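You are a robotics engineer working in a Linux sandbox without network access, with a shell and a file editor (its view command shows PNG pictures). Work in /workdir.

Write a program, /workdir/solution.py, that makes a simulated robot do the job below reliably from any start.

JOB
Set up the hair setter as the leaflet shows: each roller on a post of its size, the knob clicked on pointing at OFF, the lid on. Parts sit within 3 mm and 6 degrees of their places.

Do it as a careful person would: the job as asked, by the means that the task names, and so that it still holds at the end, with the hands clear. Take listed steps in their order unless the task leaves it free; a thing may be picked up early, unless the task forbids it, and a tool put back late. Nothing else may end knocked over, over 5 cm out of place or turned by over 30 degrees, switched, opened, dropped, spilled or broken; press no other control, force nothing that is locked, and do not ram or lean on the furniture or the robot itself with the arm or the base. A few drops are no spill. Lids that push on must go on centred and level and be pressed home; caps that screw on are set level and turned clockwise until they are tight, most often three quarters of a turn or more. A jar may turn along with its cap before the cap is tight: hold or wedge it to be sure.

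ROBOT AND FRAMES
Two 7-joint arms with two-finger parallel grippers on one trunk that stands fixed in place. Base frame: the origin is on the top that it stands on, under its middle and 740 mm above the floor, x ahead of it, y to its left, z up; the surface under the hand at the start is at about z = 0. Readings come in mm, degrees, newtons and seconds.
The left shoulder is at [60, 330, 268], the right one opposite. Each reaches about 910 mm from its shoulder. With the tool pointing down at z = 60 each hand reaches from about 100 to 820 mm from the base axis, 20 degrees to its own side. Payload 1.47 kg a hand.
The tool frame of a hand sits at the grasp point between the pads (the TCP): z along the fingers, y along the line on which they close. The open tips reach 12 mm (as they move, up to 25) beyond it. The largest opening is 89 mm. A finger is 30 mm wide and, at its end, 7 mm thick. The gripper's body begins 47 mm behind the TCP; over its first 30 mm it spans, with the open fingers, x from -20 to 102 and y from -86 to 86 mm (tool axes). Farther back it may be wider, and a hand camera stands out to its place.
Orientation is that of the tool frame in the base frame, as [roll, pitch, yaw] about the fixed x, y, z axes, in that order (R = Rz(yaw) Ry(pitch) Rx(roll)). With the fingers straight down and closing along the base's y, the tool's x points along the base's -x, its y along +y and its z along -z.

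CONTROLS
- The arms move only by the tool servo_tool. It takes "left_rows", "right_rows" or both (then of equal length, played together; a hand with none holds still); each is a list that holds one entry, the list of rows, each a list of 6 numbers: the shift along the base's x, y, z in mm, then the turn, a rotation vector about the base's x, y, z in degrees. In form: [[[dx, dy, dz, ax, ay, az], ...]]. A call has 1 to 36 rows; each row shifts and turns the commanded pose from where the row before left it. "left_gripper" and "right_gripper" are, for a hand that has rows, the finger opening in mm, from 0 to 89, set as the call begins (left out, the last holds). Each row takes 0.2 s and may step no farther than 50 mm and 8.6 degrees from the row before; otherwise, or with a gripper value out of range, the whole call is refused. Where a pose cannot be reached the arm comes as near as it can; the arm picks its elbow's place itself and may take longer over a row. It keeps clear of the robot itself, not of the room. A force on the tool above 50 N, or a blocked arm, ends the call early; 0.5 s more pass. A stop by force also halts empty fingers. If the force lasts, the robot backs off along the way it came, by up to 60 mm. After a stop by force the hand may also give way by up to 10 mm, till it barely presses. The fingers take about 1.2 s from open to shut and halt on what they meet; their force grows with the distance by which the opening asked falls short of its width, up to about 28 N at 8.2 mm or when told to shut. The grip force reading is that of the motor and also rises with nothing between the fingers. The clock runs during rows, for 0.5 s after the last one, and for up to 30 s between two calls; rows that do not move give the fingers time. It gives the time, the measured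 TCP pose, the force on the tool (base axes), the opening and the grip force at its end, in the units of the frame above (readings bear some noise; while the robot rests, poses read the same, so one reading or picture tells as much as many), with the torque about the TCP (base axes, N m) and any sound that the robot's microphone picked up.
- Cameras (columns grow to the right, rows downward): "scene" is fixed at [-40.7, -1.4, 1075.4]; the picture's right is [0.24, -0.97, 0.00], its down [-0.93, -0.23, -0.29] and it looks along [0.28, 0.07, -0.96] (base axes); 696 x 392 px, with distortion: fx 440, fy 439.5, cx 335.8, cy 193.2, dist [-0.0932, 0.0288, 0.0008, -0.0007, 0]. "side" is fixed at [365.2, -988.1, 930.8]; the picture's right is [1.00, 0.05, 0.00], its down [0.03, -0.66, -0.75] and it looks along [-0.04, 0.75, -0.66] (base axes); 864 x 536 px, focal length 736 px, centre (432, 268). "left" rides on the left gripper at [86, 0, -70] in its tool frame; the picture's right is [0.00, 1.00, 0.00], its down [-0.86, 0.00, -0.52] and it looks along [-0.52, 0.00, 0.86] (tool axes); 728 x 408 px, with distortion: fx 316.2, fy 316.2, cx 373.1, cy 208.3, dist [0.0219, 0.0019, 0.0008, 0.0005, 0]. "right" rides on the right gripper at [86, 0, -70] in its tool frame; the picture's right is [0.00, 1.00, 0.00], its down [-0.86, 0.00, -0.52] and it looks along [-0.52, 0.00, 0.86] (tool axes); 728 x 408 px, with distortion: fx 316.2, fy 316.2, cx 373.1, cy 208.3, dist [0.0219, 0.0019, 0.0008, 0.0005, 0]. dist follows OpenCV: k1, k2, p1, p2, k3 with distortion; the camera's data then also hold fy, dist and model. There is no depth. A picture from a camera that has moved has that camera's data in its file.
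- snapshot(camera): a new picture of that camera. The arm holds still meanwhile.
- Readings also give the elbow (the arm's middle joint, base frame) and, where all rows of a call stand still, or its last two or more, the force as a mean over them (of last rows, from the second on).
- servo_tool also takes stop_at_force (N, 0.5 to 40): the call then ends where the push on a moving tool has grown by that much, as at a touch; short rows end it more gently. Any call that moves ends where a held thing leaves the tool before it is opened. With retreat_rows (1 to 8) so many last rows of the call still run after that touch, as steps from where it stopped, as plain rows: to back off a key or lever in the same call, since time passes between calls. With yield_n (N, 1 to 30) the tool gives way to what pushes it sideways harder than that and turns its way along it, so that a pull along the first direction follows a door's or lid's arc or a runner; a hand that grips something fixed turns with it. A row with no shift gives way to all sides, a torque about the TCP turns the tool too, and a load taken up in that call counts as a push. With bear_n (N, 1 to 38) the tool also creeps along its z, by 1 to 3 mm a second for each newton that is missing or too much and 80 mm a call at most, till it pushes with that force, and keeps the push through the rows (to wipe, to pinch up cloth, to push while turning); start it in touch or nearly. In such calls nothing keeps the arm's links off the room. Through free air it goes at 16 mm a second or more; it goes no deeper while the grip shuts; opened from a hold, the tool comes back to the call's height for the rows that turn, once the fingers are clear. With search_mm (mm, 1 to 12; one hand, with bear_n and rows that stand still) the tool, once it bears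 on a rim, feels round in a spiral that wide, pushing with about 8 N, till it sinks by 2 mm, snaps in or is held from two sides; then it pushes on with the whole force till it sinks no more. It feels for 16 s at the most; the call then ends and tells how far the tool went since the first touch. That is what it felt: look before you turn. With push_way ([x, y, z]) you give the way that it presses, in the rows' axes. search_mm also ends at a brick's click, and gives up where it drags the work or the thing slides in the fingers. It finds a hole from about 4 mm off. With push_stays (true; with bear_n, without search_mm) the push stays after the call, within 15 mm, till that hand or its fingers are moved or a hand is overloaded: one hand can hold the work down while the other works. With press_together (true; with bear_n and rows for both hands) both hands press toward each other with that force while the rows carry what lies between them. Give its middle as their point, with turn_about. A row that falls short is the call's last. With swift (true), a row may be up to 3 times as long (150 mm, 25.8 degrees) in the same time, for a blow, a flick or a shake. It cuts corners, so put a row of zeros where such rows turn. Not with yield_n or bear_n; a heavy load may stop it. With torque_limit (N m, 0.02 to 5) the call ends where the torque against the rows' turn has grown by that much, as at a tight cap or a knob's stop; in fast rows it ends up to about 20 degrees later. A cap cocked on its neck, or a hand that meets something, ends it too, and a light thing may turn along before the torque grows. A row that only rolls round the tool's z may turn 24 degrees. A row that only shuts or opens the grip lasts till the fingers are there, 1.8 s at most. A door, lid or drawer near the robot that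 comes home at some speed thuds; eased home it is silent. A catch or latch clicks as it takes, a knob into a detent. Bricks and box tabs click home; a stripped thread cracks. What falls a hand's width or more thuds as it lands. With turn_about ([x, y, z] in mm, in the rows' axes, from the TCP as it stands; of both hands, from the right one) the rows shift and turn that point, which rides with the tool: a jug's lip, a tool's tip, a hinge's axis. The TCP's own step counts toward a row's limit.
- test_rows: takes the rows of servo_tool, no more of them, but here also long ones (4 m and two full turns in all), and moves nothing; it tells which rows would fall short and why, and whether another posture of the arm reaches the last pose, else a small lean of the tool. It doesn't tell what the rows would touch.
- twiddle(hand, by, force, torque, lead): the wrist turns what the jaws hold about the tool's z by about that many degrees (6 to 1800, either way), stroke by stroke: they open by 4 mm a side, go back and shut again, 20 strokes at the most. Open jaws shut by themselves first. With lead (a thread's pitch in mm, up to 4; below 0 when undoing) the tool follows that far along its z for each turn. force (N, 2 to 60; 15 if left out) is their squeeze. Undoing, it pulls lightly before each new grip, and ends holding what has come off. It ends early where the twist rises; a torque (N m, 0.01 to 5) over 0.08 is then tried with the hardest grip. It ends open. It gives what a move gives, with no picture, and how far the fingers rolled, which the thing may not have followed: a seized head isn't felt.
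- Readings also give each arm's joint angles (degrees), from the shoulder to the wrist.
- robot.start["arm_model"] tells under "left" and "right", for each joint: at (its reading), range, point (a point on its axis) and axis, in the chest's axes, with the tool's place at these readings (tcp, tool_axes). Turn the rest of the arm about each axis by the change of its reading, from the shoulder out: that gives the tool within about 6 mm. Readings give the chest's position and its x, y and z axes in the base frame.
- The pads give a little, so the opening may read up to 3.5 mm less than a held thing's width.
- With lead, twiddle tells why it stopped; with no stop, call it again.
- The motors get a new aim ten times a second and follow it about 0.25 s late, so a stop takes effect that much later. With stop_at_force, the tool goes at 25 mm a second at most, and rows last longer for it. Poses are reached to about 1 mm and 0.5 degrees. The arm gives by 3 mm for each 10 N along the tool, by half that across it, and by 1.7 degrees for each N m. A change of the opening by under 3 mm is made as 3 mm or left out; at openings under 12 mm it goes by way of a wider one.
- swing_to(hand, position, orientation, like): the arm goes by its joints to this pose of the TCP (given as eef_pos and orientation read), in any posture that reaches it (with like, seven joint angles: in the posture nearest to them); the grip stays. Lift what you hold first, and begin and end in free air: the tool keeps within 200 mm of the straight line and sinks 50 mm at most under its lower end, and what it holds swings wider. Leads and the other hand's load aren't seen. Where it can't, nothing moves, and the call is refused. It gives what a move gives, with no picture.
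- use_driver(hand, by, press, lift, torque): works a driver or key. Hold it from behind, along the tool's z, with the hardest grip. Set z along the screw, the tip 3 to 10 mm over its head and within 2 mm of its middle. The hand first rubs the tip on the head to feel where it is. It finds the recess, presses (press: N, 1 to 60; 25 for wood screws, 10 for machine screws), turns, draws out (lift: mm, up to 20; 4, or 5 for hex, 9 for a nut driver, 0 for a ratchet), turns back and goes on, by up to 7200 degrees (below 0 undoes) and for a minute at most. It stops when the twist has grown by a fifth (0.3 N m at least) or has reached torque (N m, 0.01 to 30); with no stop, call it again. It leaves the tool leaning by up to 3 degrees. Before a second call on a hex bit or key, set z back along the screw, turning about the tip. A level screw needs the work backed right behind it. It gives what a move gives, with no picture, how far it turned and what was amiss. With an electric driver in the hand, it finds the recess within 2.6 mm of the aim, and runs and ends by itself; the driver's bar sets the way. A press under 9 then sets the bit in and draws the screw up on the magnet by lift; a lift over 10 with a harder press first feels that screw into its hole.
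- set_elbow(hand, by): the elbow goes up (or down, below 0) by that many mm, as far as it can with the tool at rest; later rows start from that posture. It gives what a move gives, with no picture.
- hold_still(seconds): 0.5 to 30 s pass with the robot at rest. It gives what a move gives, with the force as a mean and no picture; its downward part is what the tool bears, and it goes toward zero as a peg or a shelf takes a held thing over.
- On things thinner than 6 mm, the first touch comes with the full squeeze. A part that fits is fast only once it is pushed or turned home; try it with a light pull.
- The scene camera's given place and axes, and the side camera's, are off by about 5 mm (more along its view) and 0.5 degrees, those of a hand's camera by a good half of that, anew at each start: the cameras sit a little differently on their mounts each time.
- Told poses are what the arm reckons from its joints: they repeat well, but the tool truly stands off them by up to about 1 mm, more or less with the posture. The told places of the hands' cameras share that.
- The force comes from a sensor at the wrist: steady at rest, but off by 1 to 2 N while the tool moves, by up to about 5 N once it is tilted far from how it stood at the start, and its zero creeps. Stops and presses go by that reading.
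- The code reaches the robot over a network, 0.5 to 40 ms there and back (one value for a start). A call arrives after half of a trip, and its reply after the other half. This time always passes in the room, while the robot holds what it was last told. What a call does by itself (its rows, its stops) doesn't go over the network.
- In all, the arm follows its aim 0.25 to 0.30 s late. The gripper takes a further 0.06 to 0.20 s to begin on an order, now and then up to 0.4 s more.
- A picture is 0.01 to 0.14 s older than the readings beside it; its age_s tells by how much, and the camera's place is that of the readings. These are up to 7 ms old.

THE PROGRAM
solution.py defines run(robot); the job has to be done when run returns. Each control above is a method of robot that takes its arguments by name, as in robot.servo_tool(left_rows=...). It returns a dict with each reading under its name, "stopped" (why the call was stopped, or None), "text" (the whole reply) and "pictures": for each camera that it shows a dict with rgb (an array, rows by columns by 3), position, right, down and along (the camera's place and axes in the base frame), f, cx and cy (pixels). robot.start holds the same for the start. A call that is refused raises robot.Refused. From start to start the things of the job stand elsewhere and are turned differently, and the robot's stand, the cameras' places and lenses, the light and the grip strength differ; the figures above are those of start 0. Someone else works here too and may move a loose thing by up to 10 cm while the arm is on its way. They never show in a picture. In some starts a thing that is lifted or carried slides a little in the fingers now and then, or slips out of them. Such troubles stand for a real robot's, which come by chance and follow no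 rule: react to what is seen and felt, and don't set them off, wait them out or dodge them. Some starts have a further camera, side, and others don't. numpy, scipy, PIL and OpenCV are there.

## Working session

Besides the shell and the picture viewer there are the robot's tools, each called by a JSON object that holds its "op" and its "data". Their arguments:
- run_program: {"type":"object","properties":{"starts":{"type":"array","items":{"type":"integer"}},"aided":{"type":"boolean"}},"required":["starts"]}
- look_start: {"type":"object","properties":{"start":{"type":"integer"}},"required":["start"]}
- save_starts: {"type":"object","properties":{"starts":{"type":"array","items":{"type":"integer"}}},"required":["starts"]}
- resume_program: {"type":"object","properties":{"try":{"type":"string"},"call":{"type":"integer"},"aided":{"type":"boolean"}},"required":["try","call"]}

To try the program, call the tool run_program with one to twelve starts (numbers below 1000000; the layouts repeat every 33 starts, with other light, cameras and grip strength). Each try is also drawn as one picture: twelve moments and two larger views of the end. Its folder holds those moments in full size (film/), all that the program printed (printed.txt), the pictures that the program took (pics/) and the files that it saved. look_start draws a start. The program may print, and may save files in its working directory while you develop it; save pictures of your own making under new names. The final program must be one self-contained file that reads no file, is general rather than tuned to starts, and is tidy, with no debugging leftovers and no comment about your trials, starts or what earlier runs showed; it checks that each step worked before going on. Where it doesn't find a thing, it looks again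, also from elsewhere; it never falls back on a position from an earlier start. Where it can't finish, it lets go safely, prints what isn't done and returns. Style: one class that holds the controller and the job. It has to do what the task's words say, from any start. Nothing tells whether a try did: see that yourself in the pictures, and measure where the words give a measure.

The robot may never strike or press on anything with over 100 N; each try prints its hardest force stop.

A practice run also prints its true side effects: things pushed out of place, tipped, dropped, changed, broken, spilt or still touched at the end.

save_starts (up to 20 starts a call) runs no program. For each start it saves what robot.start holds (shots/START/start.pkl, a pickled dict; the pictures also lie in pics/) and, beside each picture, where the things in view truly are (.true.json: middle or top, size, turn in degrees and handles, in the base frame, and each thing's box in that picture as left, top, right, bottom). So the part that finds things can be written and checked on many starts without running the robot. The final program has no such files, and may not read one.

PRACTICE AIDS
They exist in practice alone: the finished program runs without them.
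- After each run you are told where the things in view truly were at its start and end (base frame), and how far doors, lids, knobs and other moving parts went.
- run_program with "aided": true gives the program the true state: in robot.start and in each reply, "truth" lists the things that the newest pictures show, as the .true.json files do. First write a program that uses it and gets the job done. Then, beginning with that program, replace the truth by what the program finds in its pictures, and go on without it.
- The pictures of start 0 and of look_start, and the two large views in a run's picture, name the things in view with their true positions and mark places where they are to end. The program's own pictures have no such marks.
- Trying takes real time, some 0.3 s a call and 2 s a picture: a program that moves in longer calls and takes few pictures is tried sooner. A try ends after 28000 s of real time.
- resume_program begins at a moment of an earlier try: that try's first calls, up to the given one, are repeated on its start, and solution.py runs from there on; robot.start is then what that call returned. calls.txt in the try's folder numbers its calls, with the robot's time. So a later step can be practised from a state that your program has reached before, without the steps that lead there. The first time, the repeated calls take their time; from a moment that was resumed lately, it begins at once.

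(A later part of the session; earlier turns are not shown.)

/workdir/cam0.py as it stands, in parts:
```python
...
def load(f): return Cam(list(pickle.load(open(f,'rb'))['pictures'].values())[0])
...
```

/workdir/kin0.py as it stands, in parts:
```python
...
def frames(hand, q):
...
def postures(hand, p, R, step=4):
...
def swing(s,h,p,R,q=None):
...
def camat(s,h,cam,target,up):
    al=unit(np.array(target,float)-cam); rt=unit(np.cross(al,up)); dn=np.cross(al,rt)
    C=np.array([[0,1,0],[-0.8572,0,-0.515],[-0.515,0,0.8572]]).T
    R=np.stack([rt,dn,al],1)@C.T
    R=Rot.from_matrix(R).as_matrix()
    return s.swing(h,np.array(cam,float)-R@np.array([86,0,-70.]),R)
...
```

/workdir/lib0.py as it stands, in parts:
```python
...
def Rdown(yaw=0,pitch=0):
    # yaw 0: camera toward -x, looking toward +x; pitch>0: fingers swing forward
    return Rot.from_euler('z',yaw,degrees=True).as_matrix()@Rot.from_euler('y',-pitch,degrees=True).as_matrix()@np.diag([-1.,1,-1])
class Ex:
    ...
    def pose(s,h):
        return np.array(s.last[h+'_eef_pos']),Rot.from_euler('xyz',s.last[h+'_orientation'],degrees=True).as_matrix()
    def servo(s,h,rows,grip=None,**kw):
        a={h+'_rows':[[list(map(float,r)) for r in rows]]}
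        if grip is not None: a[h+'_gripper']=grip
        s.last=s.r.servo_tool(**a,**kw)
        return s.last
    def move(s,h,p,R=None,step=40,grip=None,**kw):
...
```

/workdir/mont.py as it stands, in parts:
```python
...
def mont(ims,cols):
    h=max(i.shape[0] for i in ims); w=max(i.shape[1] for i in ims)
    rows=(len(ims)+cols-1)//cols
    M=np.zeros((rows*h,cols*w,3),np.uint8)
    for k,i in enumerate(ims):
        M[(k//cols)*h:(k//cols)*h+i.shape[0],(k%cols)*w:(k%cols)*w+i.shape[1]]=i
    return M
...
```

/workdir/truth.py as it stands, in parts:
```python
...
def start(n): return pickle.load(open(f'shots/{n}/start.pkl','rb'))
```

View /workdir/tmp/a.png

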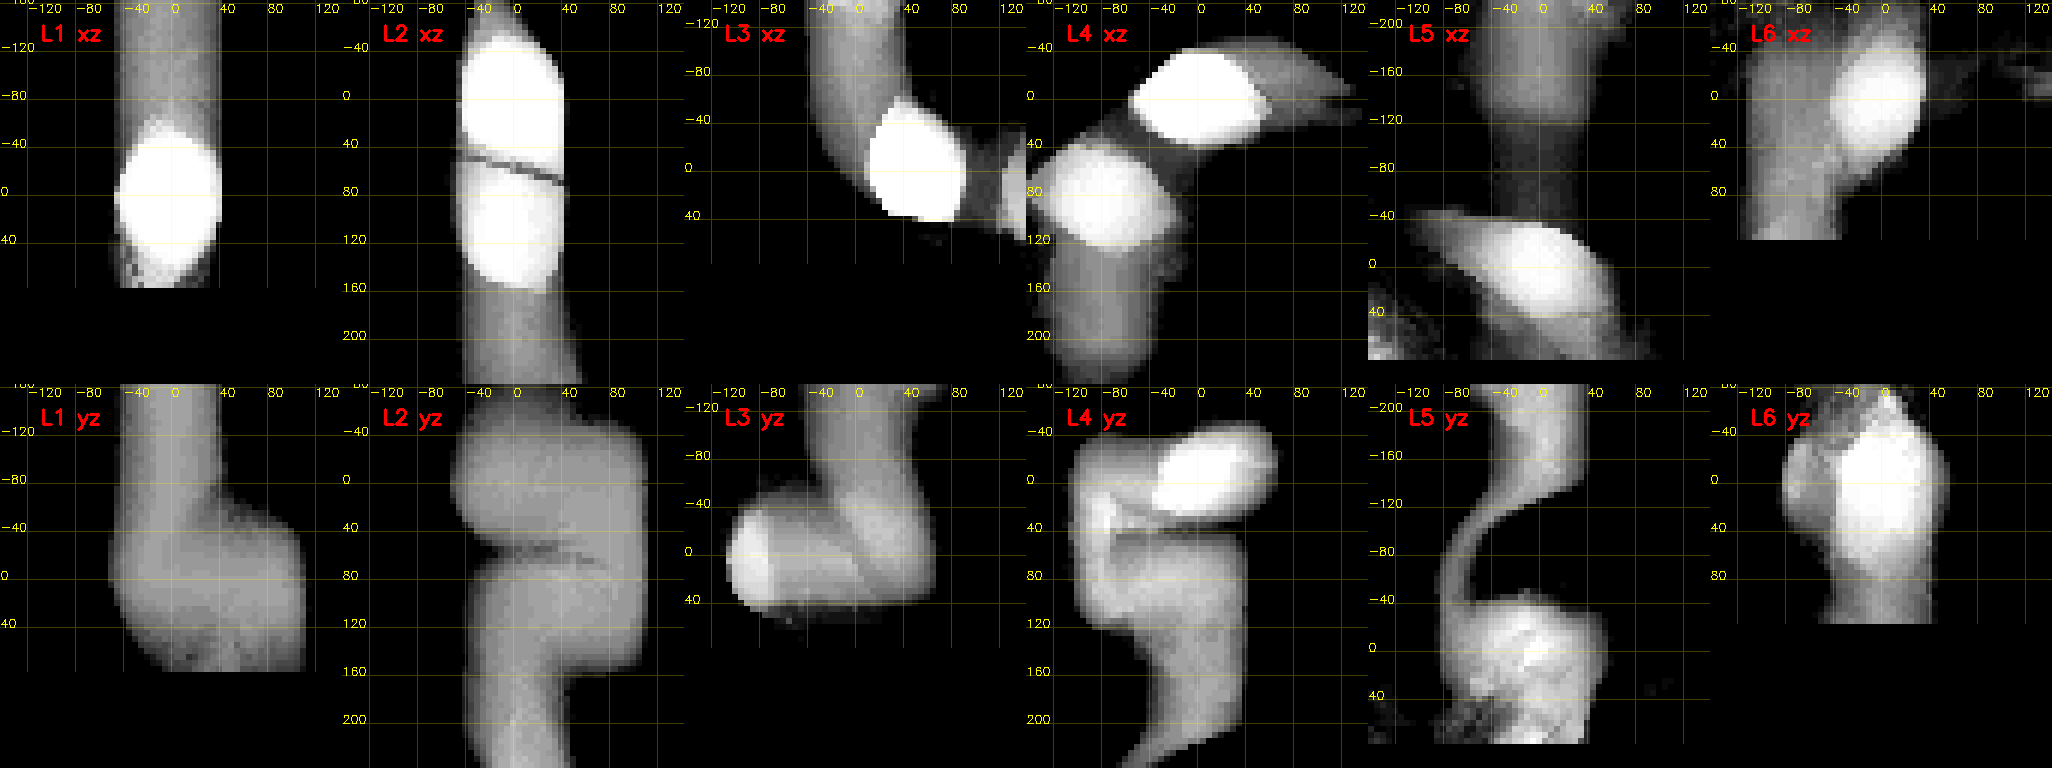

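```bash
cd /workdir; df -h . | tail -1; cat > rec.py <<'E'


import pickle as _pk, time as _tm
class Rec:
    def __init__(s,r):
        s._r=r; s.Refused=r.Refused; s.start=r.start; s.log=[('start',{},s._slim(r.start),0)]; s.t0=_tm.time(); s.truth=r.start.get('truth')
    def _slim(s,v):
        v=dict(v); v['pictures']={k:{a:(cv2.imencode('.png',b)[1] if a=='rgb' else b) for a,b in p.items()} for k,p in v.get('pictures',{}).items() if k!='side'}
        return v
    def __getattr__(s,n):
        def f(**kw):
            try: v=getattr(s._r,n)(**kw)
            except s.Refused as e:
                s.log.append((n,kw,{'refused':str(e)},_tm.time()-s.t0)); raise
            s.truth=v.get('truth',s.truth)
            s.log.append((n,kw,s._slim(v),_tm.time()-s.t0)); return v
        return f
    def note(s,tag,**kw): s.log.append(('note',dict(kw,tag=tag),{},_tm.time()-s.t0))
    def save(s): _pk.dump(s.log,open('log.pkl','wb'))
E
cat lib0.py kin0.py rec.py > solution.py; cat >> solution.py <<'E'
def run(robot):
    robot=Rec(robot); e=Ex(robot)
    import builtins,io,contextlib
    with contextlib.redirect_stdout(open('out.txt','w')):
      for h,y in (('left',330),('right',-330)):
        p,R=e.pose(h); p[2]=420; e.move(h,p,grip=14,step=48)
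        e.camat(h,[330,y,620],[330,y,0],[1,0,0])
      e.last=robot.hold_still(seconds=0.5)
      for c in ('left','right','scene'): robot.snapshot(camera=c)
      e.swing('left',[330,200,300],Rdown(150))
      for d in ([0,0,0],[0.3,0,0],[0.3,0,0],[0.3,0,0],[-0.3,0,0],[-0.3,0,0],[-0.3,0,0],[0,0.5,0],[0,0.5,0],[0,-1,0],[0,0,-40],[0,0,0],[0,0,40],[0,0,0]):
        e.servo('left',[d+[0,0,0]]); print(d,e.last['left_eef_pos'],e.last['left_orientation'])
    robot.save()
E
```

```text
/dev/vda        252G  1.7G   80G   3% /
```

{"op": "run_program", "data": {"starts": [38,39,42,43,53,54,59,62]}}

```text
start 38: the program ran to its end; ended at 31 s after 23 calls; force stops 0; side effects: none; picture: runs/005_start38/film.png
truly, at the start (base frame, mm): hair setter base middle [359.0, 243.0, 46.0], turned -166.0 degrees; large roller middle [513.0, 442.0, 31.0], turned -72.0 degrees; large roller middle [591.0, 676.0, 31.0], turned 109.0 degrees; large roller middle [144.0, 568.0, 31.0], turned -90.0 degrees; large roller middle [258.0, 724.0, 31.0], turned 47.0 degrees; medium roller middle [292.0, 619.0, 31.0], turned -68.0 degrees; medium roller middle [403.0, 413.0, 31.0], turned 49.0 degrees; medium roller middle [353.0, 593.0, 31.0], turned -124.0 degrees; medium roller middle [399.0, 644.0, 31.0], turned 158.0 degrees; small roller middle [175.0, 452.0, 31.0], turned 171.0 degrees; small roller middle [454.0, 606.0, 31.0], turned 179.0 degrees; small roller middle [323.0, 485.0, 31.0], turned -162.0 degrees; small roller middle [538.0, 382.0, 31.0], turned 88.0 degrees; clip holder middle [212.0, 55.0, 21.0], turned 96.0 degrees; setter lid middle [384.0, -129.0, 48.0], turned 106.0 degrees; heat knob middle [106.0, 23.0, 9.0], turned -144.0 degrees
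truly, at the end (base frame, mm): hair setter base middle [359.0, 243.0, 46.0], turned -166.0 degrees; large roller middle [513.0, 442.0, 31.0], turned -72.0 degrees; large roller middle [591.0, 676.0, 31.0], turned 109.0 degrees; large roller middle [144.0, 568.0, 31.0], turned -90.0 degrees; large roller middle [258.0, 724.0, 31.0], turned 47.0 degrees; medium roller middle [292.0, 619.0, 31.0], turned -68.0 degrees; medium roller middle [403.0, 413.0, 31.0], turned 49.0 degrees; medium roller middle [353.0, 593.0, 31.0], turned -124.0 degrees; medium roller middle [399.0, 644.0, 31.0], turned 158.0 degrees; small roller middle [175.0, 452.0, 31.0], turned 171.0 degrees; small roller middle [454.0, 606.0, 31.0], turned 179.0 degrees; small roller middle [323.0, 485.0, 31.0], turned -162.0 degrees; small roller middle [538.0, 382.0, 31.0], turned 88.0 degrees; clip holder middle [212.0, 55.0, 21.0], turned 96.0 degrees; setter lid middle [384.0, -129.0, 48.0], turned 106.0 degrees; heat knob middle [106.0, 23.0, 9.0], turned -144.0 degrees

start 39: the program ran to its end; ended at 32 s after 23 calls; force stops 0; side effects: none; picture: runs/005_start39/film.png
truly, at the start (base frame, mm): hair setter base middle [290.0, -69.0, 46.0], turned -97.0 degrees; large roller middle [412.0, 252.0, 31.0], turned -22.0 degrees; large roller middle [361.0, 386.0, 31.0], turned -90.0 degrees; large roller middle [158.0, 178.0, 31.0], turned -78.0 degrees; large roller middle [154.0, 437.0, 31.0], turned 177.0 degrees; medium roller middle [24.0, 189.0, 31.0], turned -116.0 degrees; medium roller middle [291.0, 125.0, 31.0], turned -2.0 degrees; medium roller middle [122.0, 236.0, 31.0], turned 55.0 degrees; medium roller middle [269.0, 309.0, 31.0], turned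 49.0 degrees; small roller middle [79.0, 14.0, 31.0], turned -80.0 degrees; small roller middle [223.0, 238.0, 31.0], turned 154.0 degrees; small roller middle [287.0, 194.0, 31.0], turned -89.0 degrees; small roller middle [269.0, 240.0, 31.0], turned 78.0 degrees; clip holder middle [92.0, -129.0, 21.0], turned 147.0 degrees; setter lid middle [402.0, -447.0, 48.0], turned -102.0 degrees; heat knob middle [192.0, -403.0, 9.0], turned 86.0 degrees
truly, at the end (base frame, mm): hair setter base middle [290.0, -69.0, 46.0], turned -97.0 degrees; large roller middle [412.0, 252.0, 31.0], turned -22.0 degrees; large roller middle [361.0, 386.0, 31.0], turned -90.0 degrees; large roller middle [158.0, 178.0, 31.0], turned -78.0 degrees; medium roller middle [24.0, 189.0, 31.0], turned -116.0 degrees; medium roller middle [291.0, 125.0, 31.0], turned -2.0 degrees; medium roller middle [122.0, 236.0, 31.0], turned 55.0 degrees; medium roller middle [269.0, 309.0, 31.0], turned 49.0 degrees; small roller middle [79.0, 14.0, 31.0], turned -80.0 degrees; small roller middle [223.0, 238.0, 31.0], turned 154.0 degrees; small roller middle [287.0, 194.0, 31.0], turned -89.0 degrees; small roller middle [269.0, 240.0, 31.0], turned 78.0 degrees; clip holder middle [92.0, -129.0, 21.0], turned 147.0 degrees; setter lid middle [402.0, -447.0, 48.0], turned -102.0 degrees; heat knob middle [192.0, -403.0, 9.0], turned 86.0 degrees; leaflet middle [565.0, -72.0, 133.0], turned -86.0 degrees

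start 42: the program ran to its end; ended at 31 s after 23 calls; force stops 0; side effects: none; picture: runs/005_start42/film.png
truly, at the start (base frame, mm): hair setter base middle [287.0, 177.0, 46.0], turned -178.0 degrees; large roller middle [384.0, 579.0, 31.0], turned 33.0 degrees; large roller middle [543.0, 625.0, 31.0], turned -120.0 degrees; large roller middle [105.0, 493.0, 31.0], turned -76.0 degrees; large roller middle [66.0, 602.0, 31.0], turned -100.0 degrees; medium roller middle [212.0, 649.0, 31.0], turned -171.0 degrees; medium roller middle [208.0, 343.0, 31.0], turned 75.0 degrees; medium roller middle [250.0, 594.0, 31.0], turned 42.0 degrees; medium roller middle [236.0, 703.0, 31.0], turned -99.0 degrees; small roller middle [171.0, 463.0, 31.0], turned -166.0 degrees; small roller middle [436.0, 596.0, 31.0], turned 44.0 degrees; small roller middle [311.0, 405.0, 31.0], turned 63.0 degrees; small roller middle [308.0, 479.0, 31.0], turned -69.0 degrees; clip holder middle [97.0, 9.0, 21.0], turned -154.0 degrees; setter lid middle [349.0, -91.0, 48.0], turned -66.0 degrees; heat knob middle [47.0, 125.0, 9.0], turned 16.0 degrees
truly, at the end (base frame, mm): hair setter base middle [287.0, 177.0, 46.0], turned -178.0 degrees; large roller middle [384.0, 579.0, 31.0], turned 33.0 degrees; large roller middle [543.0, 625.0, 31.0], turned -120.0 degrees; large roller middle [105.0, 493.0, 31.0], turned -76.0 degrees; large roller middle [66.0, 602.0, 31.0], turned -100.0 degrees; medium roller middle [212.0, 649.0, 31.0], turned -171.0 degrees; medium roller middle [208.0, 343.0, 31.0], turned 75.0 degrees; medium roller middle [250.0, 594.0, 31.0], turned 42.0 degrees; medium roller middle [236.0, 703.0, 31.0], turned -99.0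 degrees; small roller middle [171.0, 463.0, 31.0], turned -166.0 degrees; small roller middle [436.0, 596.0, 31.0], turned 44.0 degrees; small roller middle [311.0, 405.0, 31.0], turned 63.0 degrees; small roller middle [308.0, 479.0, 31.0], turned -69.0 degrees; clip holder middle [97.0, 9.0, 21.0], turned -154.0 degrees; setter lid middle [349.0, -91.0, 48.0], turned -66.0 degrees; heat knob middle [47.0, 125.0, 9.0], turned 16.0 degrees

start 43: the program ran to its end; ended at 30 s after 23 calls; force stops 0; side effects: none; picture: runs/005_start43/film.png
truly, at the start (base frame, mm): hair setter base middle [343.0, -287.0, 46.0], turned -106.0 degrees; large roller middle [541.0, 20.0, 31.0], turned 59.0 degrees; large roller middle [462.0, 138.0, 31.0], turned -168.0 degrees; large roller middle [157.0, -9.0, 31.0], turned -68.0 degrees; large roller middle [147.0, 140.0, 31.0], turned -81.0 degrees; medium roller middle [226.0, 51.0, 31.0], turned -70.0 degrees; medium roller middle [354.0, 9.0, 31.0], turned -26.0 degrees; medium roller middle [294.0, 82.0, 31.0], turned -31.0 degrees; medium roller middle [210.0, 137.0, 31.0], turned -152.0 degrees; small roller middle [122.0, -103.0, 31.0], turned -52.0 degrees; small roller middle [282.0, -37.0, 31.0], turned -101.0 degrees; small roller middle [284.0, -85.0, 31.0], turned -116.0 degrees; small roller middle [374.0, -93.0, 31.0], turned -133.0 degrees; clip holder middle [139.0, -184.0, 21.0], turned -88.0 degrees; setter lid middle [374.0, -655.0, 48.0], turned 84.0 degrees; heat knob middle [125.0, -573.0, 9.0], turned 91.0 degrees
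truly, at the end (base frame, mm): hair setter base middle [343.0, -287.0, 46.0], turned -106.0 degrees; large roller middle [541.0, 20.0, 31.0], turned 59.0 degrees; large roller middle [462.0, 138.0, 31.0], turned -168.0 degrees; large roller middle [157.0, -9.0, 31.0], turned -68.0 degrees; large roller middle [147.0, 140.0, 31.0], turned -81.0 degrees; medium roller middle [226.0, 51.0, 31.0], turned -70.0 degrees; medium roller middle [354.0, 9.0, 31.0], turned -26.0 degrees; medium roller middle [294.0, 82.0, 31.0], turned -31.0 degrees; medium roller middle [210.0, 137.0, 31.0], turned -152.0 degrees; small roller middle [122.0, -103.0, 31.0], turned -52.0 degrees; small roller middle [282.0, -37.0, 31.0], turned -101.0 degrees; small roller middle [284.0, -85.0, 31.0], turned -116.0 degrees; small roller middle [374.0, -93.0, 31.0], turned -133.0 degrees; clip holder middle [139.0, -184.0, 21.0], turned -88.0 degrees; setter lid middle [374.0, -655.0, 48.0], turned 84.0 degrees; heat knob middle [125.0, -573.0, 9.0], turned 91.0 degrees

start 53: the program ran to its end; ended at 33 s after 23 calls; force stops 0; side effects: none; picture: runs/005_start53/film.png
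truly, at the start (base frame, mm): hair setter base middle [332.0, -38.0, 46.0], turned -84.0 degrees; large roller middle [375.0, 303.0, 31.0], turned 82.0 degrees; large roller middle [219.0, 396.0, 31.0], turned 169.0 degrees; large roller middle [165.0, 160.0, 31.0], turned -70.0 degrees; large roller middle [130.0, 403.0, 31.0], turned 93.0 degrees; medium roller middle [216.0, 239.0, 31.0], turned -176.0 degrees; medium roller middle [278.0, 256.0, 31.0], turned -68.0 degrees; medium roller middle [186.0, 285.0, 31.0], turned 28.0 degrees; medium roller middle [271.0, 341.0, 31.0], turned -27.0 degrees; small roller middle [343.0, 152.0, 31.0], turned -110.0 degrees; small roller middle [469.0, 352.0, 31.0], turned -60.0 degrees; small roller middle [325.0, 296.0, 31.0], turned 87.0 degrees; small roller middle [274.0, 205.0, 31.0], turned -91.0 degrees; clip holder middle [116.0, -111.0, 21.0], turned 88.0 degrees; setter lid middle [421.0, -377.0, 48.0], turned 101.0 degrees; heat knob middle [177.0, -280.0, 9.0], turned -32.0 degrees
truly, at the end (base frame, mm): hair setter base middle [332.0, -38.0, 46.0], turned -84.0 degrees; large roller middle [375.0, 303.0, 31.0], turned 82.0 degrees; large roller middle [219.0, 396.0, 31.0], turned 169.0 degrees; large roller middle [165.0, 160.0, 31.0], turned -70.0 degrees; large roller middle [130.0, 403.0, 31.0], turned 93.0 degrees; medium roller middle [216.0, 239.0, 31.0], turned -176.0 degrees; medium roller middle [278.0, 256.0, 31.0], turned -68.0 degrees; medium roller middle [186.0, 285.0, 31.0], turned 28.0 degrees; medium roller middle [271.0, 341.0, 31.0], turned -27.0 degrees; small roller middle [343.0, 152.0, 31.0], turned -110.0 degrees; small roller middle [469.0, 352.0, 31.0], turned -60.0 degrees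; small roller middle [325.0, 296.0, 31.0], turned 87.0 degrees; small roller middle [274.0, 205.0, 31.0], turned -91.0 degrees; clip holder middle [116.0, -111.0, 21.0], turned 88.0 degrees; setter lid middle [421.0, -377.0, 48.0], turned 101.0 degrees; heat knob middle [177.0, -280.0, 9.0], turned -32.0 degrees

start 54: the program ran to its end; ended at 31 s after 23 calls; force stops 0; side effects: none; picture: runs/005_start54/film.png
truly, at the start (base frame, mm): hair setter base middle [331.0, 297.0, 46.0], turned -173.0 degrees; large roller middle [432.0, 442.0, 31.0], turned -16.0 degrees; large roller middle [381.0, 685.0, 31.0], turned 91.0 degrees; large roller middle [231.0, 542.0, 31.0], turned -87.0 degrees; large roller middle [116.0, 613.0, 31.0], turned -97.0 degrees; medium roller middle [102.0, 482.0, 31.0], turned 172.0 degrees; medium roller middle [217.0, 444.0, 31.0], turned -105.0 degrees; medium roller middle [240.0, 642.0, 31.0], turned -77.0 degrees; medium roller middle [304.0, 684.0, 31.0], turned 19.0 degrees; small roller middle [187.0, 526.0, 31.0], turned -96.0 degrees; small roller middle [307.0, 593.0, 31.0], turned 45.0 degrees; small roller middle [345.0, 534.0, 31.0], turned -14.0 degrees; small roller middle [358.0, 465.0, 31.0], turned 114.0 degrees; clip holder middle [173.0, -152.0, 21.0], turned -110.0 degrees; setter lid middle [374.0, 49.0, 48.0], turned -4.0 degrees; heat knob middle [133.0, 32.0, 9.0], turned -48.0 degrees
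truly, at the end (base frame, mm): hair setter base middle [331.0, 297.0, 46.0], turned -173.0 degrees; large roller middle [432.0, 442.0, 31.0], turned -16.0 degrees; large roller middle [381.0, 685.0, 31.0], turned 91.0 degrees; large roller middle [231.0, 542.0, 31.0], turned -87.0 degrees; large roller middle [116.0, 613.0, 31.0], turned -97.0 degrees; medium roller middle [102.0, 482.0, 31.0], turned 172.0 degrees; medium roller middle [217.0, 444.0, 31.0], turned -105.0 degrees; medium roller middle [240.0, 642.0, 31.0], turned -77.0 degrees; medium roller middle [304.0, 684.0, 31.0], turned 19.0 degrees; small roller middle [187.0, 526.0, 31.0], turned -96.0 degrees; small roller middle [307.0, 593.0, 31.0], turned 45.0 degrees; small roller middle [345.0, 534.0, 31.0], turned -14.0 degrees; small roller middle [358.0, 465.0, 31.0], turned 114.0 degrees; clip holder middle [173.0, -152.0, 21.0], turned -110.0 degrees; setter lid middle [374.0, 49.0, 48.0], turned -4.0 degrees; heat knob middle [133.0, 32.0, 9.0], turned -48.0 degrees

start 59: the program ran to its end; ended at 33 s after 23 calls; force stops 0; side effects: none; picture: runs/005_start59/film.png
truly, at the start (base frame, mm): hair setter base middle [288.0, -16.0, 46.0], turned -29.0 degrees; large roller middle [434.0, 160.0, 31.0], turned 117.0 degrees; large roller middle [454.0, 383.0, 31.0], turned -56.0 degrees; large roller middle [200.0, 268.0, 31.0], turned -136.0 degrees; large roller middle [395.0, 455.0, 31.0], turned -167.0 degrees; medium roller middle [275.0, 278.0, 31.0], turned -152.0 degrees; medium roller middle [379.0, 209.0, 31.0], turned -2.0 degrees; medium roller middle [382.0, 380.0, 31.0], turned -32.0 degrees; medium roller middle [361.0, 310.0, 31.0], turned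 -31.0 degrees; small roller middle [140.0, 172.0, 31.0], turned 133.0 degrees; small roller middle [565.0, 255.0, 31.0], turned 24.0 degrees; small roller middle [457.0, 268.0, 31.0], turned -138.0 degrees; small roller middle [357.0, 138.0, 31.0], turned 1.0 degrees; clip holder middle [152.0, -187.0, 21.0], turned -167.0 degrees; setter lid middle [388.0, -419.0, 48.0], turned 65.0 degrees; heat knob middle [273.0, -248.0, 9.0], turned -50.0 degrees
truly, at the end (base frame, mm): hair setter base middle [288.0, -16.0, 46.0], turned -29.0 degrees; large roller middle [434.0, 160.0, 31.0], turned 117.0 degrees; large roller middle [454.0, 383.0, 31.0], turned -56.0 degrees; large roller middle [200.0, 268.0, 31.0], turned -136.0 degrees; large roller middle [395.0, 455.0, 31.0], turned -167.0 degrees; medium roller middle [275.0, 278.0, 31.0], turned -152.0 degrees; medium roller middle [379.0, 209.0, 31.0], turned -2.0 degrees; medium roller middle [382.0, 380.0, 31.0], turned -32.0 degrees; medium roller middle [361.0, 310.0, 31.0], turned -31.0 degrees; small roller middle [140.0, 172.0, 31.0], turned 133.0 degrees; small roller middle [565.0, 255.0, 31.0], turned 24.0 degrees; small roller middle [457.0, 268.0, 31.0], turned -138.0 degrees; small roller middle [357.0, 138.0, 31.0], turned 1.0 degrees; clip holder middle [152.0, -187.0, 21.0], turned -167.0 degrees; setter lid middle [388.0, -419.0, 48.0], turned 65.0 degrees; heat knob middle [273.0, -248.0, 9.0], turned -50.0 degrees

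start 62: the program ran to its end; ended at 31 s after 23 calls; force stops 0; side effects: none; picture: runs/005_start62/film.png
truly, at the start (base frame, mm): hair setter base middle [249.0, -20.0, 46.0], turned 24.0 degrees; large roller middle [385.0, 151.0, 31.0], turned -107.0 degrees; large roller middle [490.0, 393.0, 31.0], turned 15.0 degrees; large roller middle [281.0, 312.0, 31.0], turned -7.0 degrees; large roller middle [324.0, 440.0, 31.0], turned 123.0 degrees; medium roller middle [426.0, 334.0, 31.0], turned -57.0 degrees; medium roller middle [441.0, 179.0, 31.0], turned -54.0 degrees; medium roller middle [376.0, 385.0, 31.0], turned -70.0 degrees; medium roller middle [371.0, 492.0, 31.0], turned -39.0 degrees; small roller middle [157.0, 230.0, 31.0], turned -136.0 degrees; small roller middle [381.0, 226.0, 31.0], turned 152.0 degrees; small roller middle [218.0, 160.0, 31.0], turned -86.0 degrees; small roller middle [415.0, 280.0, 31.0], turned -103.0 degrees; clip holder middle [72.0, -221.0, 21.0], turned -12.0 degrees; setter lid middle [341.0, -327.0, 48.0], turned 100.0 degrees; heat knob middle [171.0, -240.0, 9.0], turned 34.0 degrees
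truly, at the end (base frame, mm): hair setter base middle [249.0, -20.0, 46.0], turned 24.0 degrees; large roller middle [385.0, 151.0, 31.0], turned -107.0 degrees; large roller middle [490.0, 393.0, 31.0], turned 15.0 degrees; large roller middle [281.0, 312.0, 31.0], turned -7.0 degrees; large roller middle [324.0, 440.0, 31.0], turned 123.0 degrees; medium roller middle [426.0, 334.0, 31.0], turned -57.0 degrees; medium roller middle [441.0, 179.0, 31.0], turned -54.0 degrees; medium roller middle [376.0, 385.0, 31.0], turned -70.0 degrees; medium roller middle [371.0, 492.0, 31.0], turned -39.0 degrees; small roller middle [157.0, 230.0, 31.0], turned -136.0 degrees; small roller middle [381.0, 226.0, 31.0], turned 152.0 degrees; small roller middle [218.0, 160.0, 31.0], turned -86.0 degrees; small roller middle [415.0, 280.0, 31.0], turned -103.0 degrees; clip holder middle [72.0, -221.0, 21.0], turned -12.0 degrees; setter lid middle [341.0, -327.0, 48.0], turned 100.0 degrees; heat knob middle [171.0, -240.0, 9.0], turned 34.0 degrees
```

```bash
cd /workdir; cut -c1-200 runs/005_start38/out.txt; cat > logs.py <<'E'
import pickle,cv2,glob
def log(d):
    L=pickle.load(open(glob.glob(f'/workdir/runs/{d}*/log.pkl')[0],'rb'))
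    for e in L:
        for p in e[2].get('pictures',{}).values(): p['rgb']=cv2.imdecode(p['rgb'],1)
    return L
E
python3 -c "
from logs import *; from mont import mont
ims=[]
for n in (38,39,42,43,53):
    L=log(f'005_start{n}')
    ims+=[list(e[2]['pictures'].values())[0]['rgb'][:,:,::-1] for e in L if e[0]=='snapshot']
print([(e[0][:5],round(e[3],1)) for e in L])
cv2.imwrite('tmp/a.png',cv2.resize(mont(ims,3),None,fx=0.9,fy=0.9,interpolation=cv2.INTER_AREA))"
```

```text
t 1.6 left [ 68.3 730.4 420. ] -> [68.6, 730.0, 419.8] [179.9, 0.0, 180.0] F [0.1, -0.1, -0.2] T [0.02, 0.01, 0.0] op 14.4 0.0 q [-85.7, -12.6, -2.6, 98.6, -0.6, 93.9, 91.7] None
swing dt 4.9 q [ -0. -60.  -0. 122.  -0.  87.   0.] dq [  48.1   25.6  -14.1  -25.9  155.4 -176.6 -151.3] dp [-0.  -0.4 -0.3] None
t 7.6 right [461.3  27.3 420. ] -> [460.5, 26.7, 420.2] [-180.0, 0.0, -179.9] F [0.2, 0.2, -0.8] T [-0.01, 0.03, 0.0] op 15.6 1.6 q [34.5, 17.1, 9.7, 63.4, -2.9, 99.7, -136.7] None
swing dt 6.3 q [ -0. -60.  -0. 122.  -0.  87.   0.] dq [ -48.3   25.6   14.   -25.7 -155.  -176.8  151. ] dp [-0.4  0.5 -0.4] None
swing dt 5.4 q [-25. -35.  -0. 137.  -0.  79.   4.] dq [ 0.8 -0.1 -0.4  0.2 -0.5 -0.1  0.6] dp [ 0.2  0.5 -0.1] None
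[0, 0, 0] [330.3, 200.2, 299.9] [179.8, 0.0, -30.1]
[0.3, 0, 0] [330.3, 200.3, 299.9] [179.8, -0.1, -30.1]
[0.3, 0, 0] [330.3, 200.3, 299.9] [179.8, -0.1, -30.1]
[0.3, 0, 0] [330.7, 199.6, 299.8] [179.8, 0.0, -30.1]
[-0.3, 0, 0] [330.8, 199.6, 299.8] [179.8, -0.1, -30.1]
[-0.3, 0, 0] [330.3, 200.3, 299.7] [179.8, -0.1, -30.1]
[-0.3, 0, 0] [330.3, 200.3, 299.6] [179.8, 0.0, -30.1]
[0, 0.5, 0] [330.3, 200.3, 299.6] [179.8, -0.1, -30.1]
[0, 0.5, 0] [330.3, 200.3, 299.7] [179.8, -0.1, -30.1]
[0, -1, 0] [330.3, 200.3, 299.6] [179.8, -0.1, -30.1]
[0, 0, -40] [329.7, 199.9, 259.6] [179.8, 0.0, -30.1]
[0, 0, 0] [329.7, 200.3, 259.7] [179.8, -0.1, -30.1]
[0, 0, 40] [329.8, 200.1, 300.0] [179.8, -0.1, -30.1]
[0, 0, 0] [330.0, 200.0, 300.3] [179.8, 0.0, -30.1]
[('start', 0), ('servo', 0.8), ('swing', 4.0), ('servo', 4.7), ('swing', 7.6), ('hold_', 8.4), ('snaps', 9.3), ('snaps', 9.9), ('snaps', 10.5), ('swing', 13.2), ('servo', 13.9), ('servo', 14.3), ('servo', 14.7), ('servo', 15.1), ('servo', 15.5), ('servo', 15.9), ('servo', 16.3), ('servo', 16.8), ('servo', 17.2), ('servo', 17.6), ('servo', 18.0), ('servo', 18.3), ('servo', 18.7), ('servo', 19.1)]
```

View /workdir/tmp/a.png

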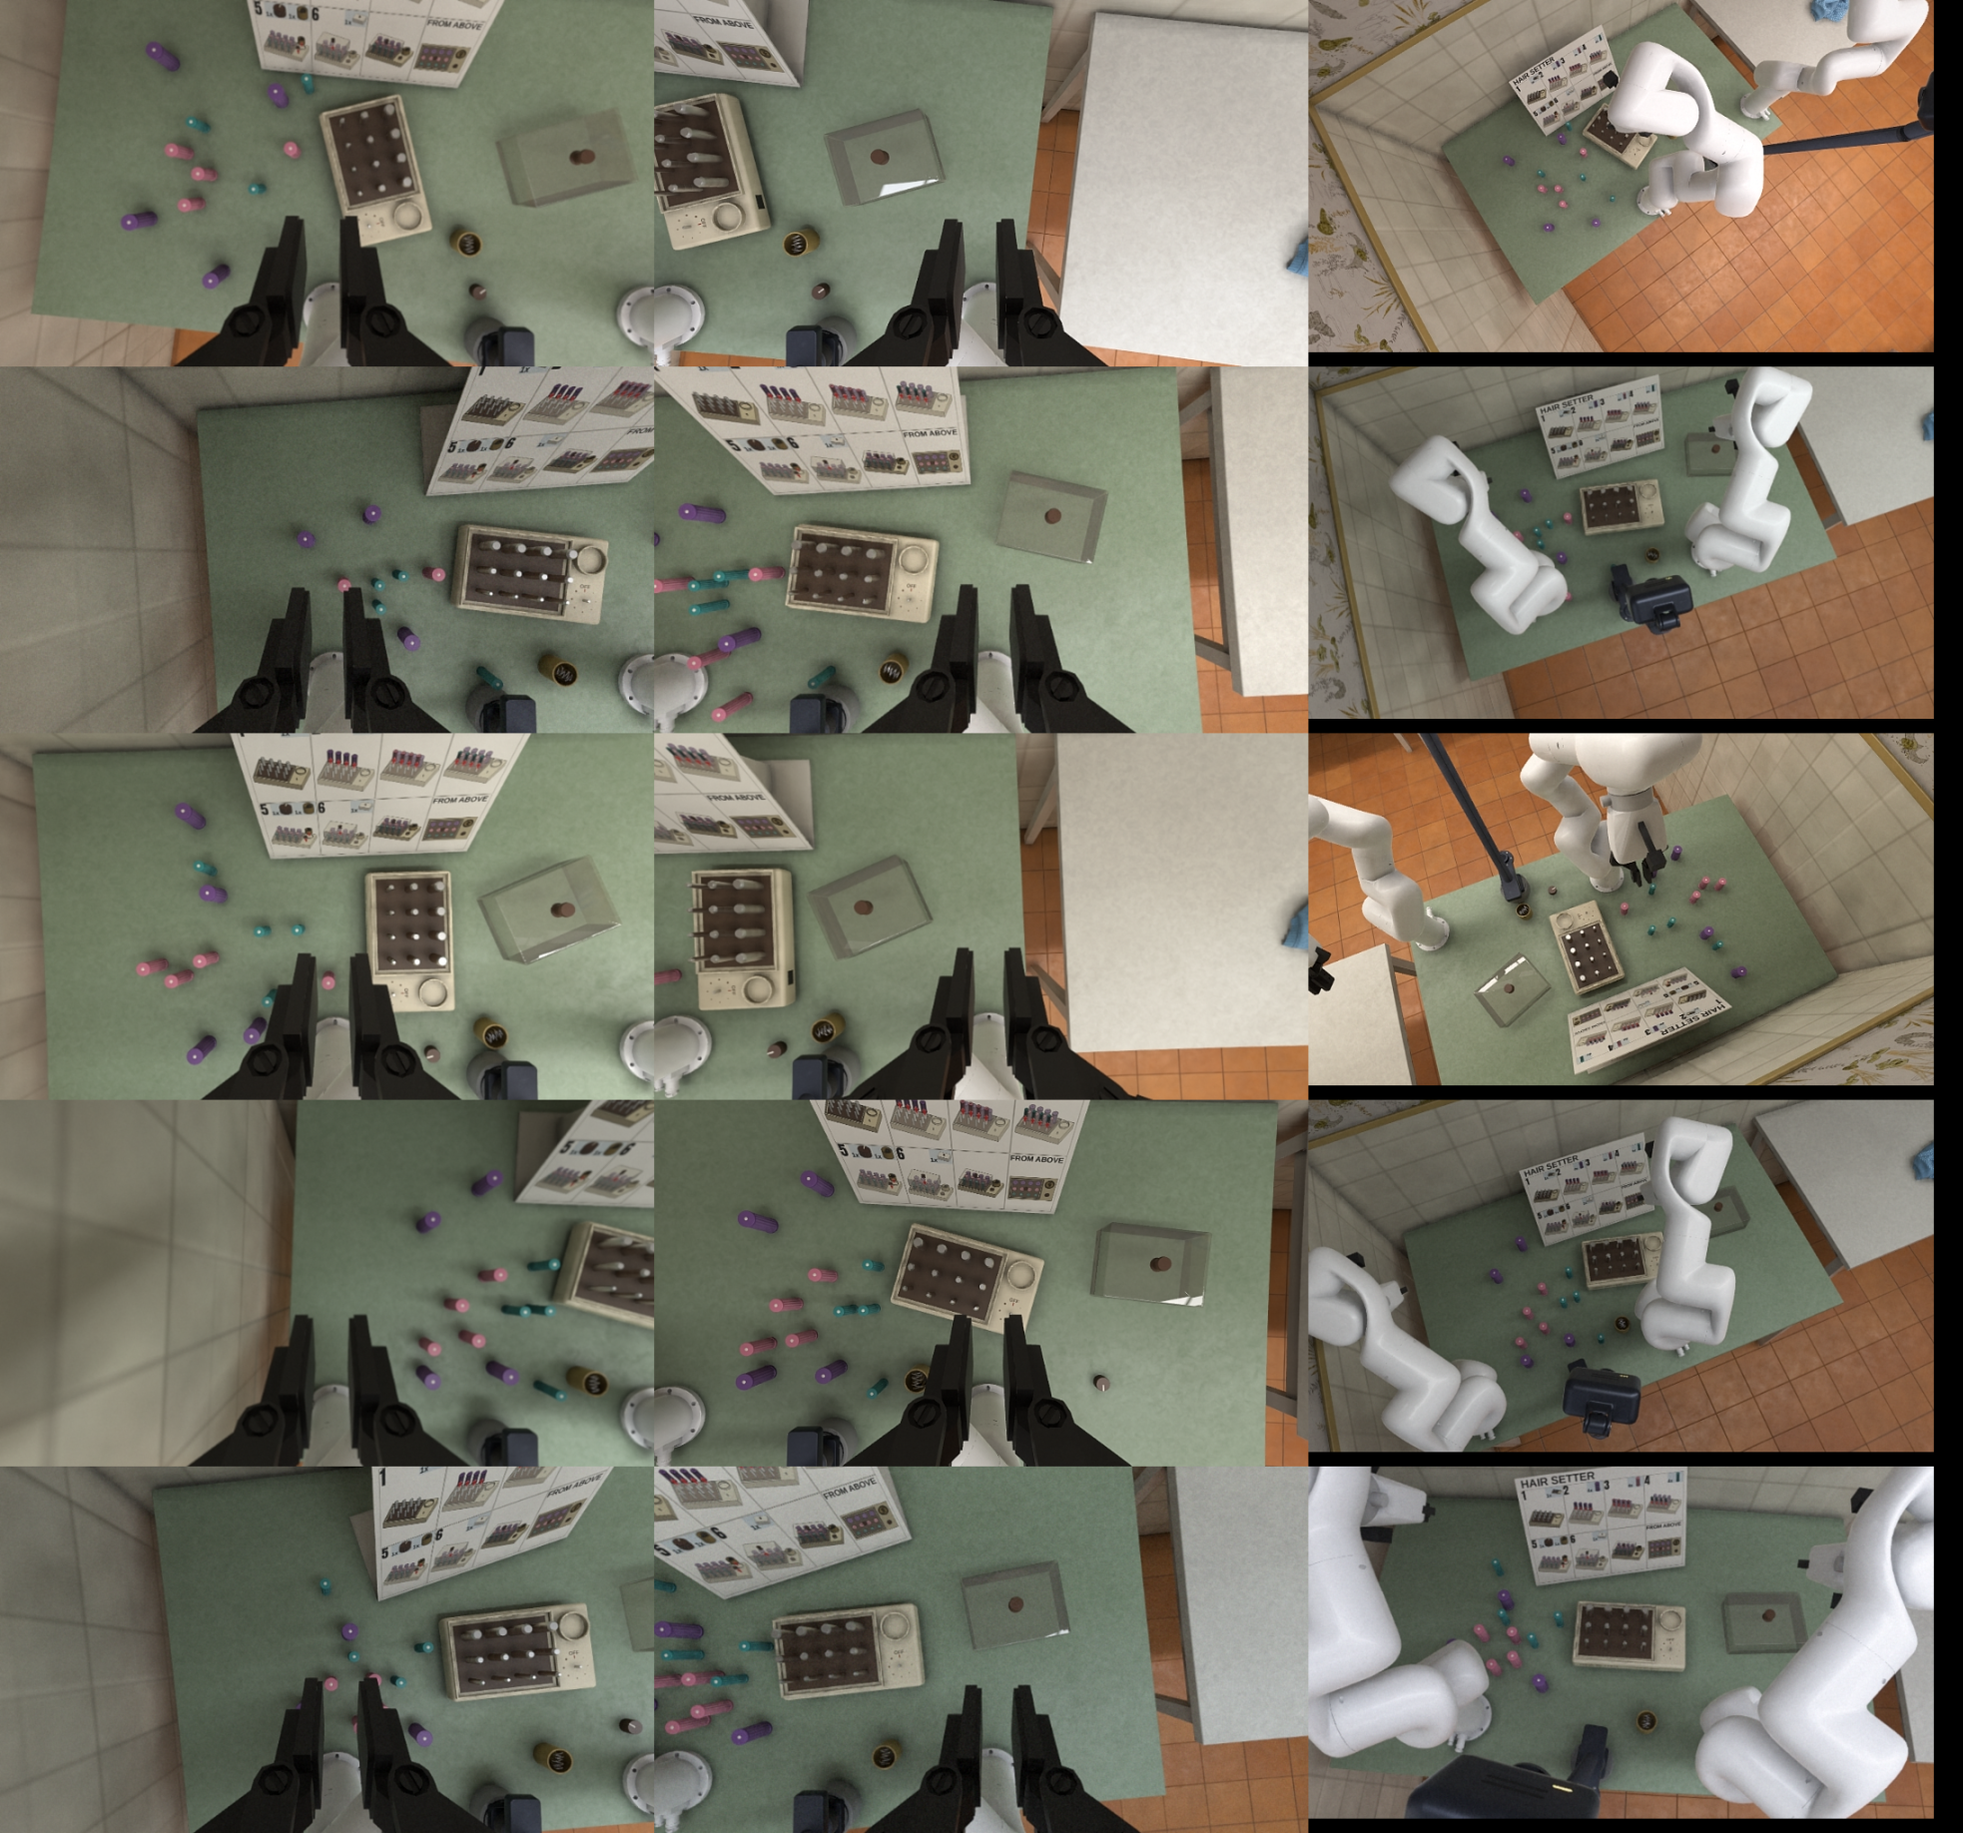

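```bash
cd /workdir; grep -h "swing" runs/005_start*/out.txt | cut -c1-130 | awk 'NR%3!=0' | head -16; cat lib0.py kin0.py rec.py > solution.py; cat >> solution.py <<'E'
def run(robot):
    robot=Rec(robot); e=Ex(robot)
    import builtins,io,contextlib
    with contextlib.redirect_stdout(open('out.txt','w')):
      for h,y in (('left',330),('right',-330)):
        p,R=e.pose(h); p[2]=420; e.move(h,p,step=48)
      def go(q,h='right'):
        q=np.array(q,float); p,R=frames(h,q); e.swing(h,p[-1],R[-1],q)
      go([0,-30,0,110,0,100,-100])
      go([0,-30,0,110,0,100,0])
      for q2 in (-40,-50,-55,-60,-70,-80): go([0,q2,0,122,0,87,0])
      go([0,-30,0,110,0,100,0])
      go([0,-60,0,122,0,87,0])
      go([0,-30,0,110,0,100,0])
      go([34,17,9,63,-3,99,-136])
      go([0,-60,0,122,0,87,0]); print(e.last['text'][:200],e.last['text'][-400:])
      go([0,-60,0,122,0,87,0])
      go([0,-30,0,110,0,100,0])
      go([0,-50,0,75,0,100,0])
      rng=np.random.default_rng(0)
      for k in range(40):
        r=rng.uniform(260,430); a=np.radians(rng.uniform(-60,40)); p=[60+r*np.cos(a),-330+r*np.sin(a),rng.uniform(220,350)]
        R=Rdown(rng.uniform(-180,180),rng.choice([0,0,20,-20]))
        Q=postures('right',np.array(p),R,1); Q=Q[(Q[:,5]>20)&(np.abs(Q[:,4])<60)&(np.abs(Q[:,2])<60)]
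        if len(Q): go(Q[np.argmin(np.abs(Q[:,2]))])
    robot.save()
E
```

```text
swing dt 4.9 q [ -0. -60.  -0. 122.  -0.  87.   0.] dq [  48.1   25.6  -14.1  -25.9  155.4 -176.6 -151.3] dp [-0.  -0.4 -0.3] None
swing dt 6.3 q [ -0. -60.  -0. 122.  -0.  87.   0.] dq [ -48.3   25.6   14.   -25.7 -155.  -176.8  151. ] dp [-0.4  0.5 -0.4] None
swing dt 6.5 q [ -0. -60.  -0. 122.  -0.  87.   0.] dq [  48.7   25.4  -13.9  -25.6  154.8 -176.7 -150.7] dp [-0.2 -0.4  0.1] None
swing dt 6.7 q [ -0. -60.  -0. 122.  -0.  87.   0.] dq [ -48.    25.7   13.9  -25.8 -155.3 -176.6  151.5] dp [-0.2  0.  -0.2] None
swing dt 4.8 q [ -0. -60.  -0. 122.  -0.  87.   0.] dq [  48.7   25.7  -14.1  -25.8  154.9 -176.9 -150.9] dp [ 0.1 -0.2  0.2] None
swing dt 6.2 q [ -0. -60.  -0. 122.  -0.  87.   0.] dq [ -48.3   25.7   14.   -25.8 -155.2 -176.9  151.2] dp [-0.9  0.  -0.3] None
swing dt 6.5 q [ -0. -60.  -0. 122.  -0.  87.   0.] dq [  49.3   25.5  -14.3  -25.8  154.8 -177.  -150.7] dp [-0.2  0.2 -0.2] None
swing dt 5.7 q [ -0. -60.  -0. 122.  -0.  87.   0.] dq [ -48.9   25.4   14.1  -25.6 -154.9 -176.7  150.6] dp [-0.4  0.  -0. ] None
swing dt 6.7 q [ -0. -60.  -0. 122.  -0.  87.   0.] dq [  46.1   25.7  -13.2  -25.6  156.  -176.  -152. ] dp [-0.4  0.  -0.4] None
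swing dt 6.4 q [ -0. -60.  -0. 122.  -0.  87.   0.] dq [ -47.8   25.7   13.8  -25.8 -155.5 -176.6  151.5] dp [-0.6 -0.2 -0.2] None
swing dt 4.9 q [ -0. -60.  -0. 122.  -0.  87.   0.] dq [  48.3   25.7  -14.   -25.8  155.1 -176.7 -151.4] dp [-0.2 -0.4 -0. ] None
swing dt 6.2 q [ -0. -60.  -0. 122.  -0.  87.   0.] dq [ -47.8   25.9   13.8  -26.  -155.3 -176.7  151.3] dp [-0.1 -0.3  0.4] None
swing dt 6.0 q [ -0. -60.  -0. 122.  -0.  87.   0.] dq [  47.1   25.8  -13.6  -25.9  155.7 -176.5 -151.6] dp [-0.3 -0.3  0.1] None
swing dt 6.4 q [ -0. -60.  -0. 122.  -0.  87.   0.] dq [ -47.6   25.7   13.9  -25.8 -155.5 -176.5  151.6] dp [-0.3  0.2 -0.2] None
swing dt 5.5 q [ -0. -60.  -0. 122.  -0.  87.   0.] dq [  48.9   25.5  -14.2  -25.7  154.9 -176.7 -150.6] dp [-0.2 -0.1 -0.1] None
swing dt 6.4 q [ -0. -60.  -0. 122.  -0.  87.   0.] dq [ -48.3   25.5   14.   -25.7 -155.2 -176.7  151. ] dp [-0.5  0.1 -0.2] None
```

{"op": "run_program", "data": {"starts": [0], "aided": true}}

```text
start 0: the program ran to its end; ended at 158 s after 58 calls; force stops 0; side effects: none; picture: runs/006_start0/film.png
truly, at the start (base frame, mm): hair setter base middle [342.0, -48.0, 46.0], turned -91.0 degrees; large roller middle [388.0, 216.0, 31.0], turned 47.0 degrees; large roller middle [453.0, 350.0, 31.0], turned -33.0 degrees; large roller middle [281.0, 250.0, 31.0], turned -7.0 degrees; large roller middle [208.0, 449.0, 31.0], turned 123.0 degrees; medium roller middle [119.0, 169.0, 31.0], turned 69.0 degrees; medium roller middle [310.0, 155.0, 31.0], turned 32.0 degrees; medium roller middle [185.0, 327.0, 31.0], turned 110.0 degrees; medium roller middle [170.0, 379.0, 31.0], turned -55.0 degrees; small roller middle [163.0, 127.0, 31.0], turned -88.0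 degrees; small roller middle [534.0, 290.0, 31.0], turned -38.0 degrees; small roller middle [347.0, 295.0, 31.0], turned 24.0 degrees; small roller middle [466.0, 209.0, 31.0], turned -124.0 degrees; clip holder middle [176.0, 19.0, 21.0], turned -65.0 degrees; setter lid middle [332.0, -309.0, 48.0], turned -179.0 degrees; heat knob middle [90.0, -172.0, 9.0], turned -39.0 degrees
truly, at the end (base frame, mm): hair setter base middle [342.0, -48.0, 46.0], turned -91.0 degrees; large roller middle [388.0, 216.0, 31.0], turned 47.0 degrees; large roller middle [453.0, 350.0, 31.0], turned -33.0 degrees; large roller middle [281.0, 250.0, 31.0], turned -7.0 degrees; large roller middle [208.0, 449.0, 31.0], turned 123.0 degrees; medium roller middle [119.0, 169.0, 31.0], turned 69.0 degrees; medium roller middle [310.0, 155.0, 31.0], turned 32.0 degrees; medium roller middle [185.0, 327.0, 31.0], turned 110.0 degrees; medium roller middle [170.0, 379.0, 31.0], turned -55.0 degrees; small roller middle [163.0, 127.0, 31.0], turned -88.0 degrees; small roller middle [534.0, 290.0, 31.0], turned -38.0 degrees; small roller middle [347.0, 295.0, 31.0], turned 24.0 degrees; small roller middle [466.0, 209.0, 31.0], turned -124.0 degrees; clip holder middle [176.0, 19.0, 21.0], turned -65.0 degrees; setter lid middle [332.0, -309.0, 48.0], turned -179.0 degrees; heat knob middle [90.0, -172.0, 9.0], turned -39.0 degrees
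```

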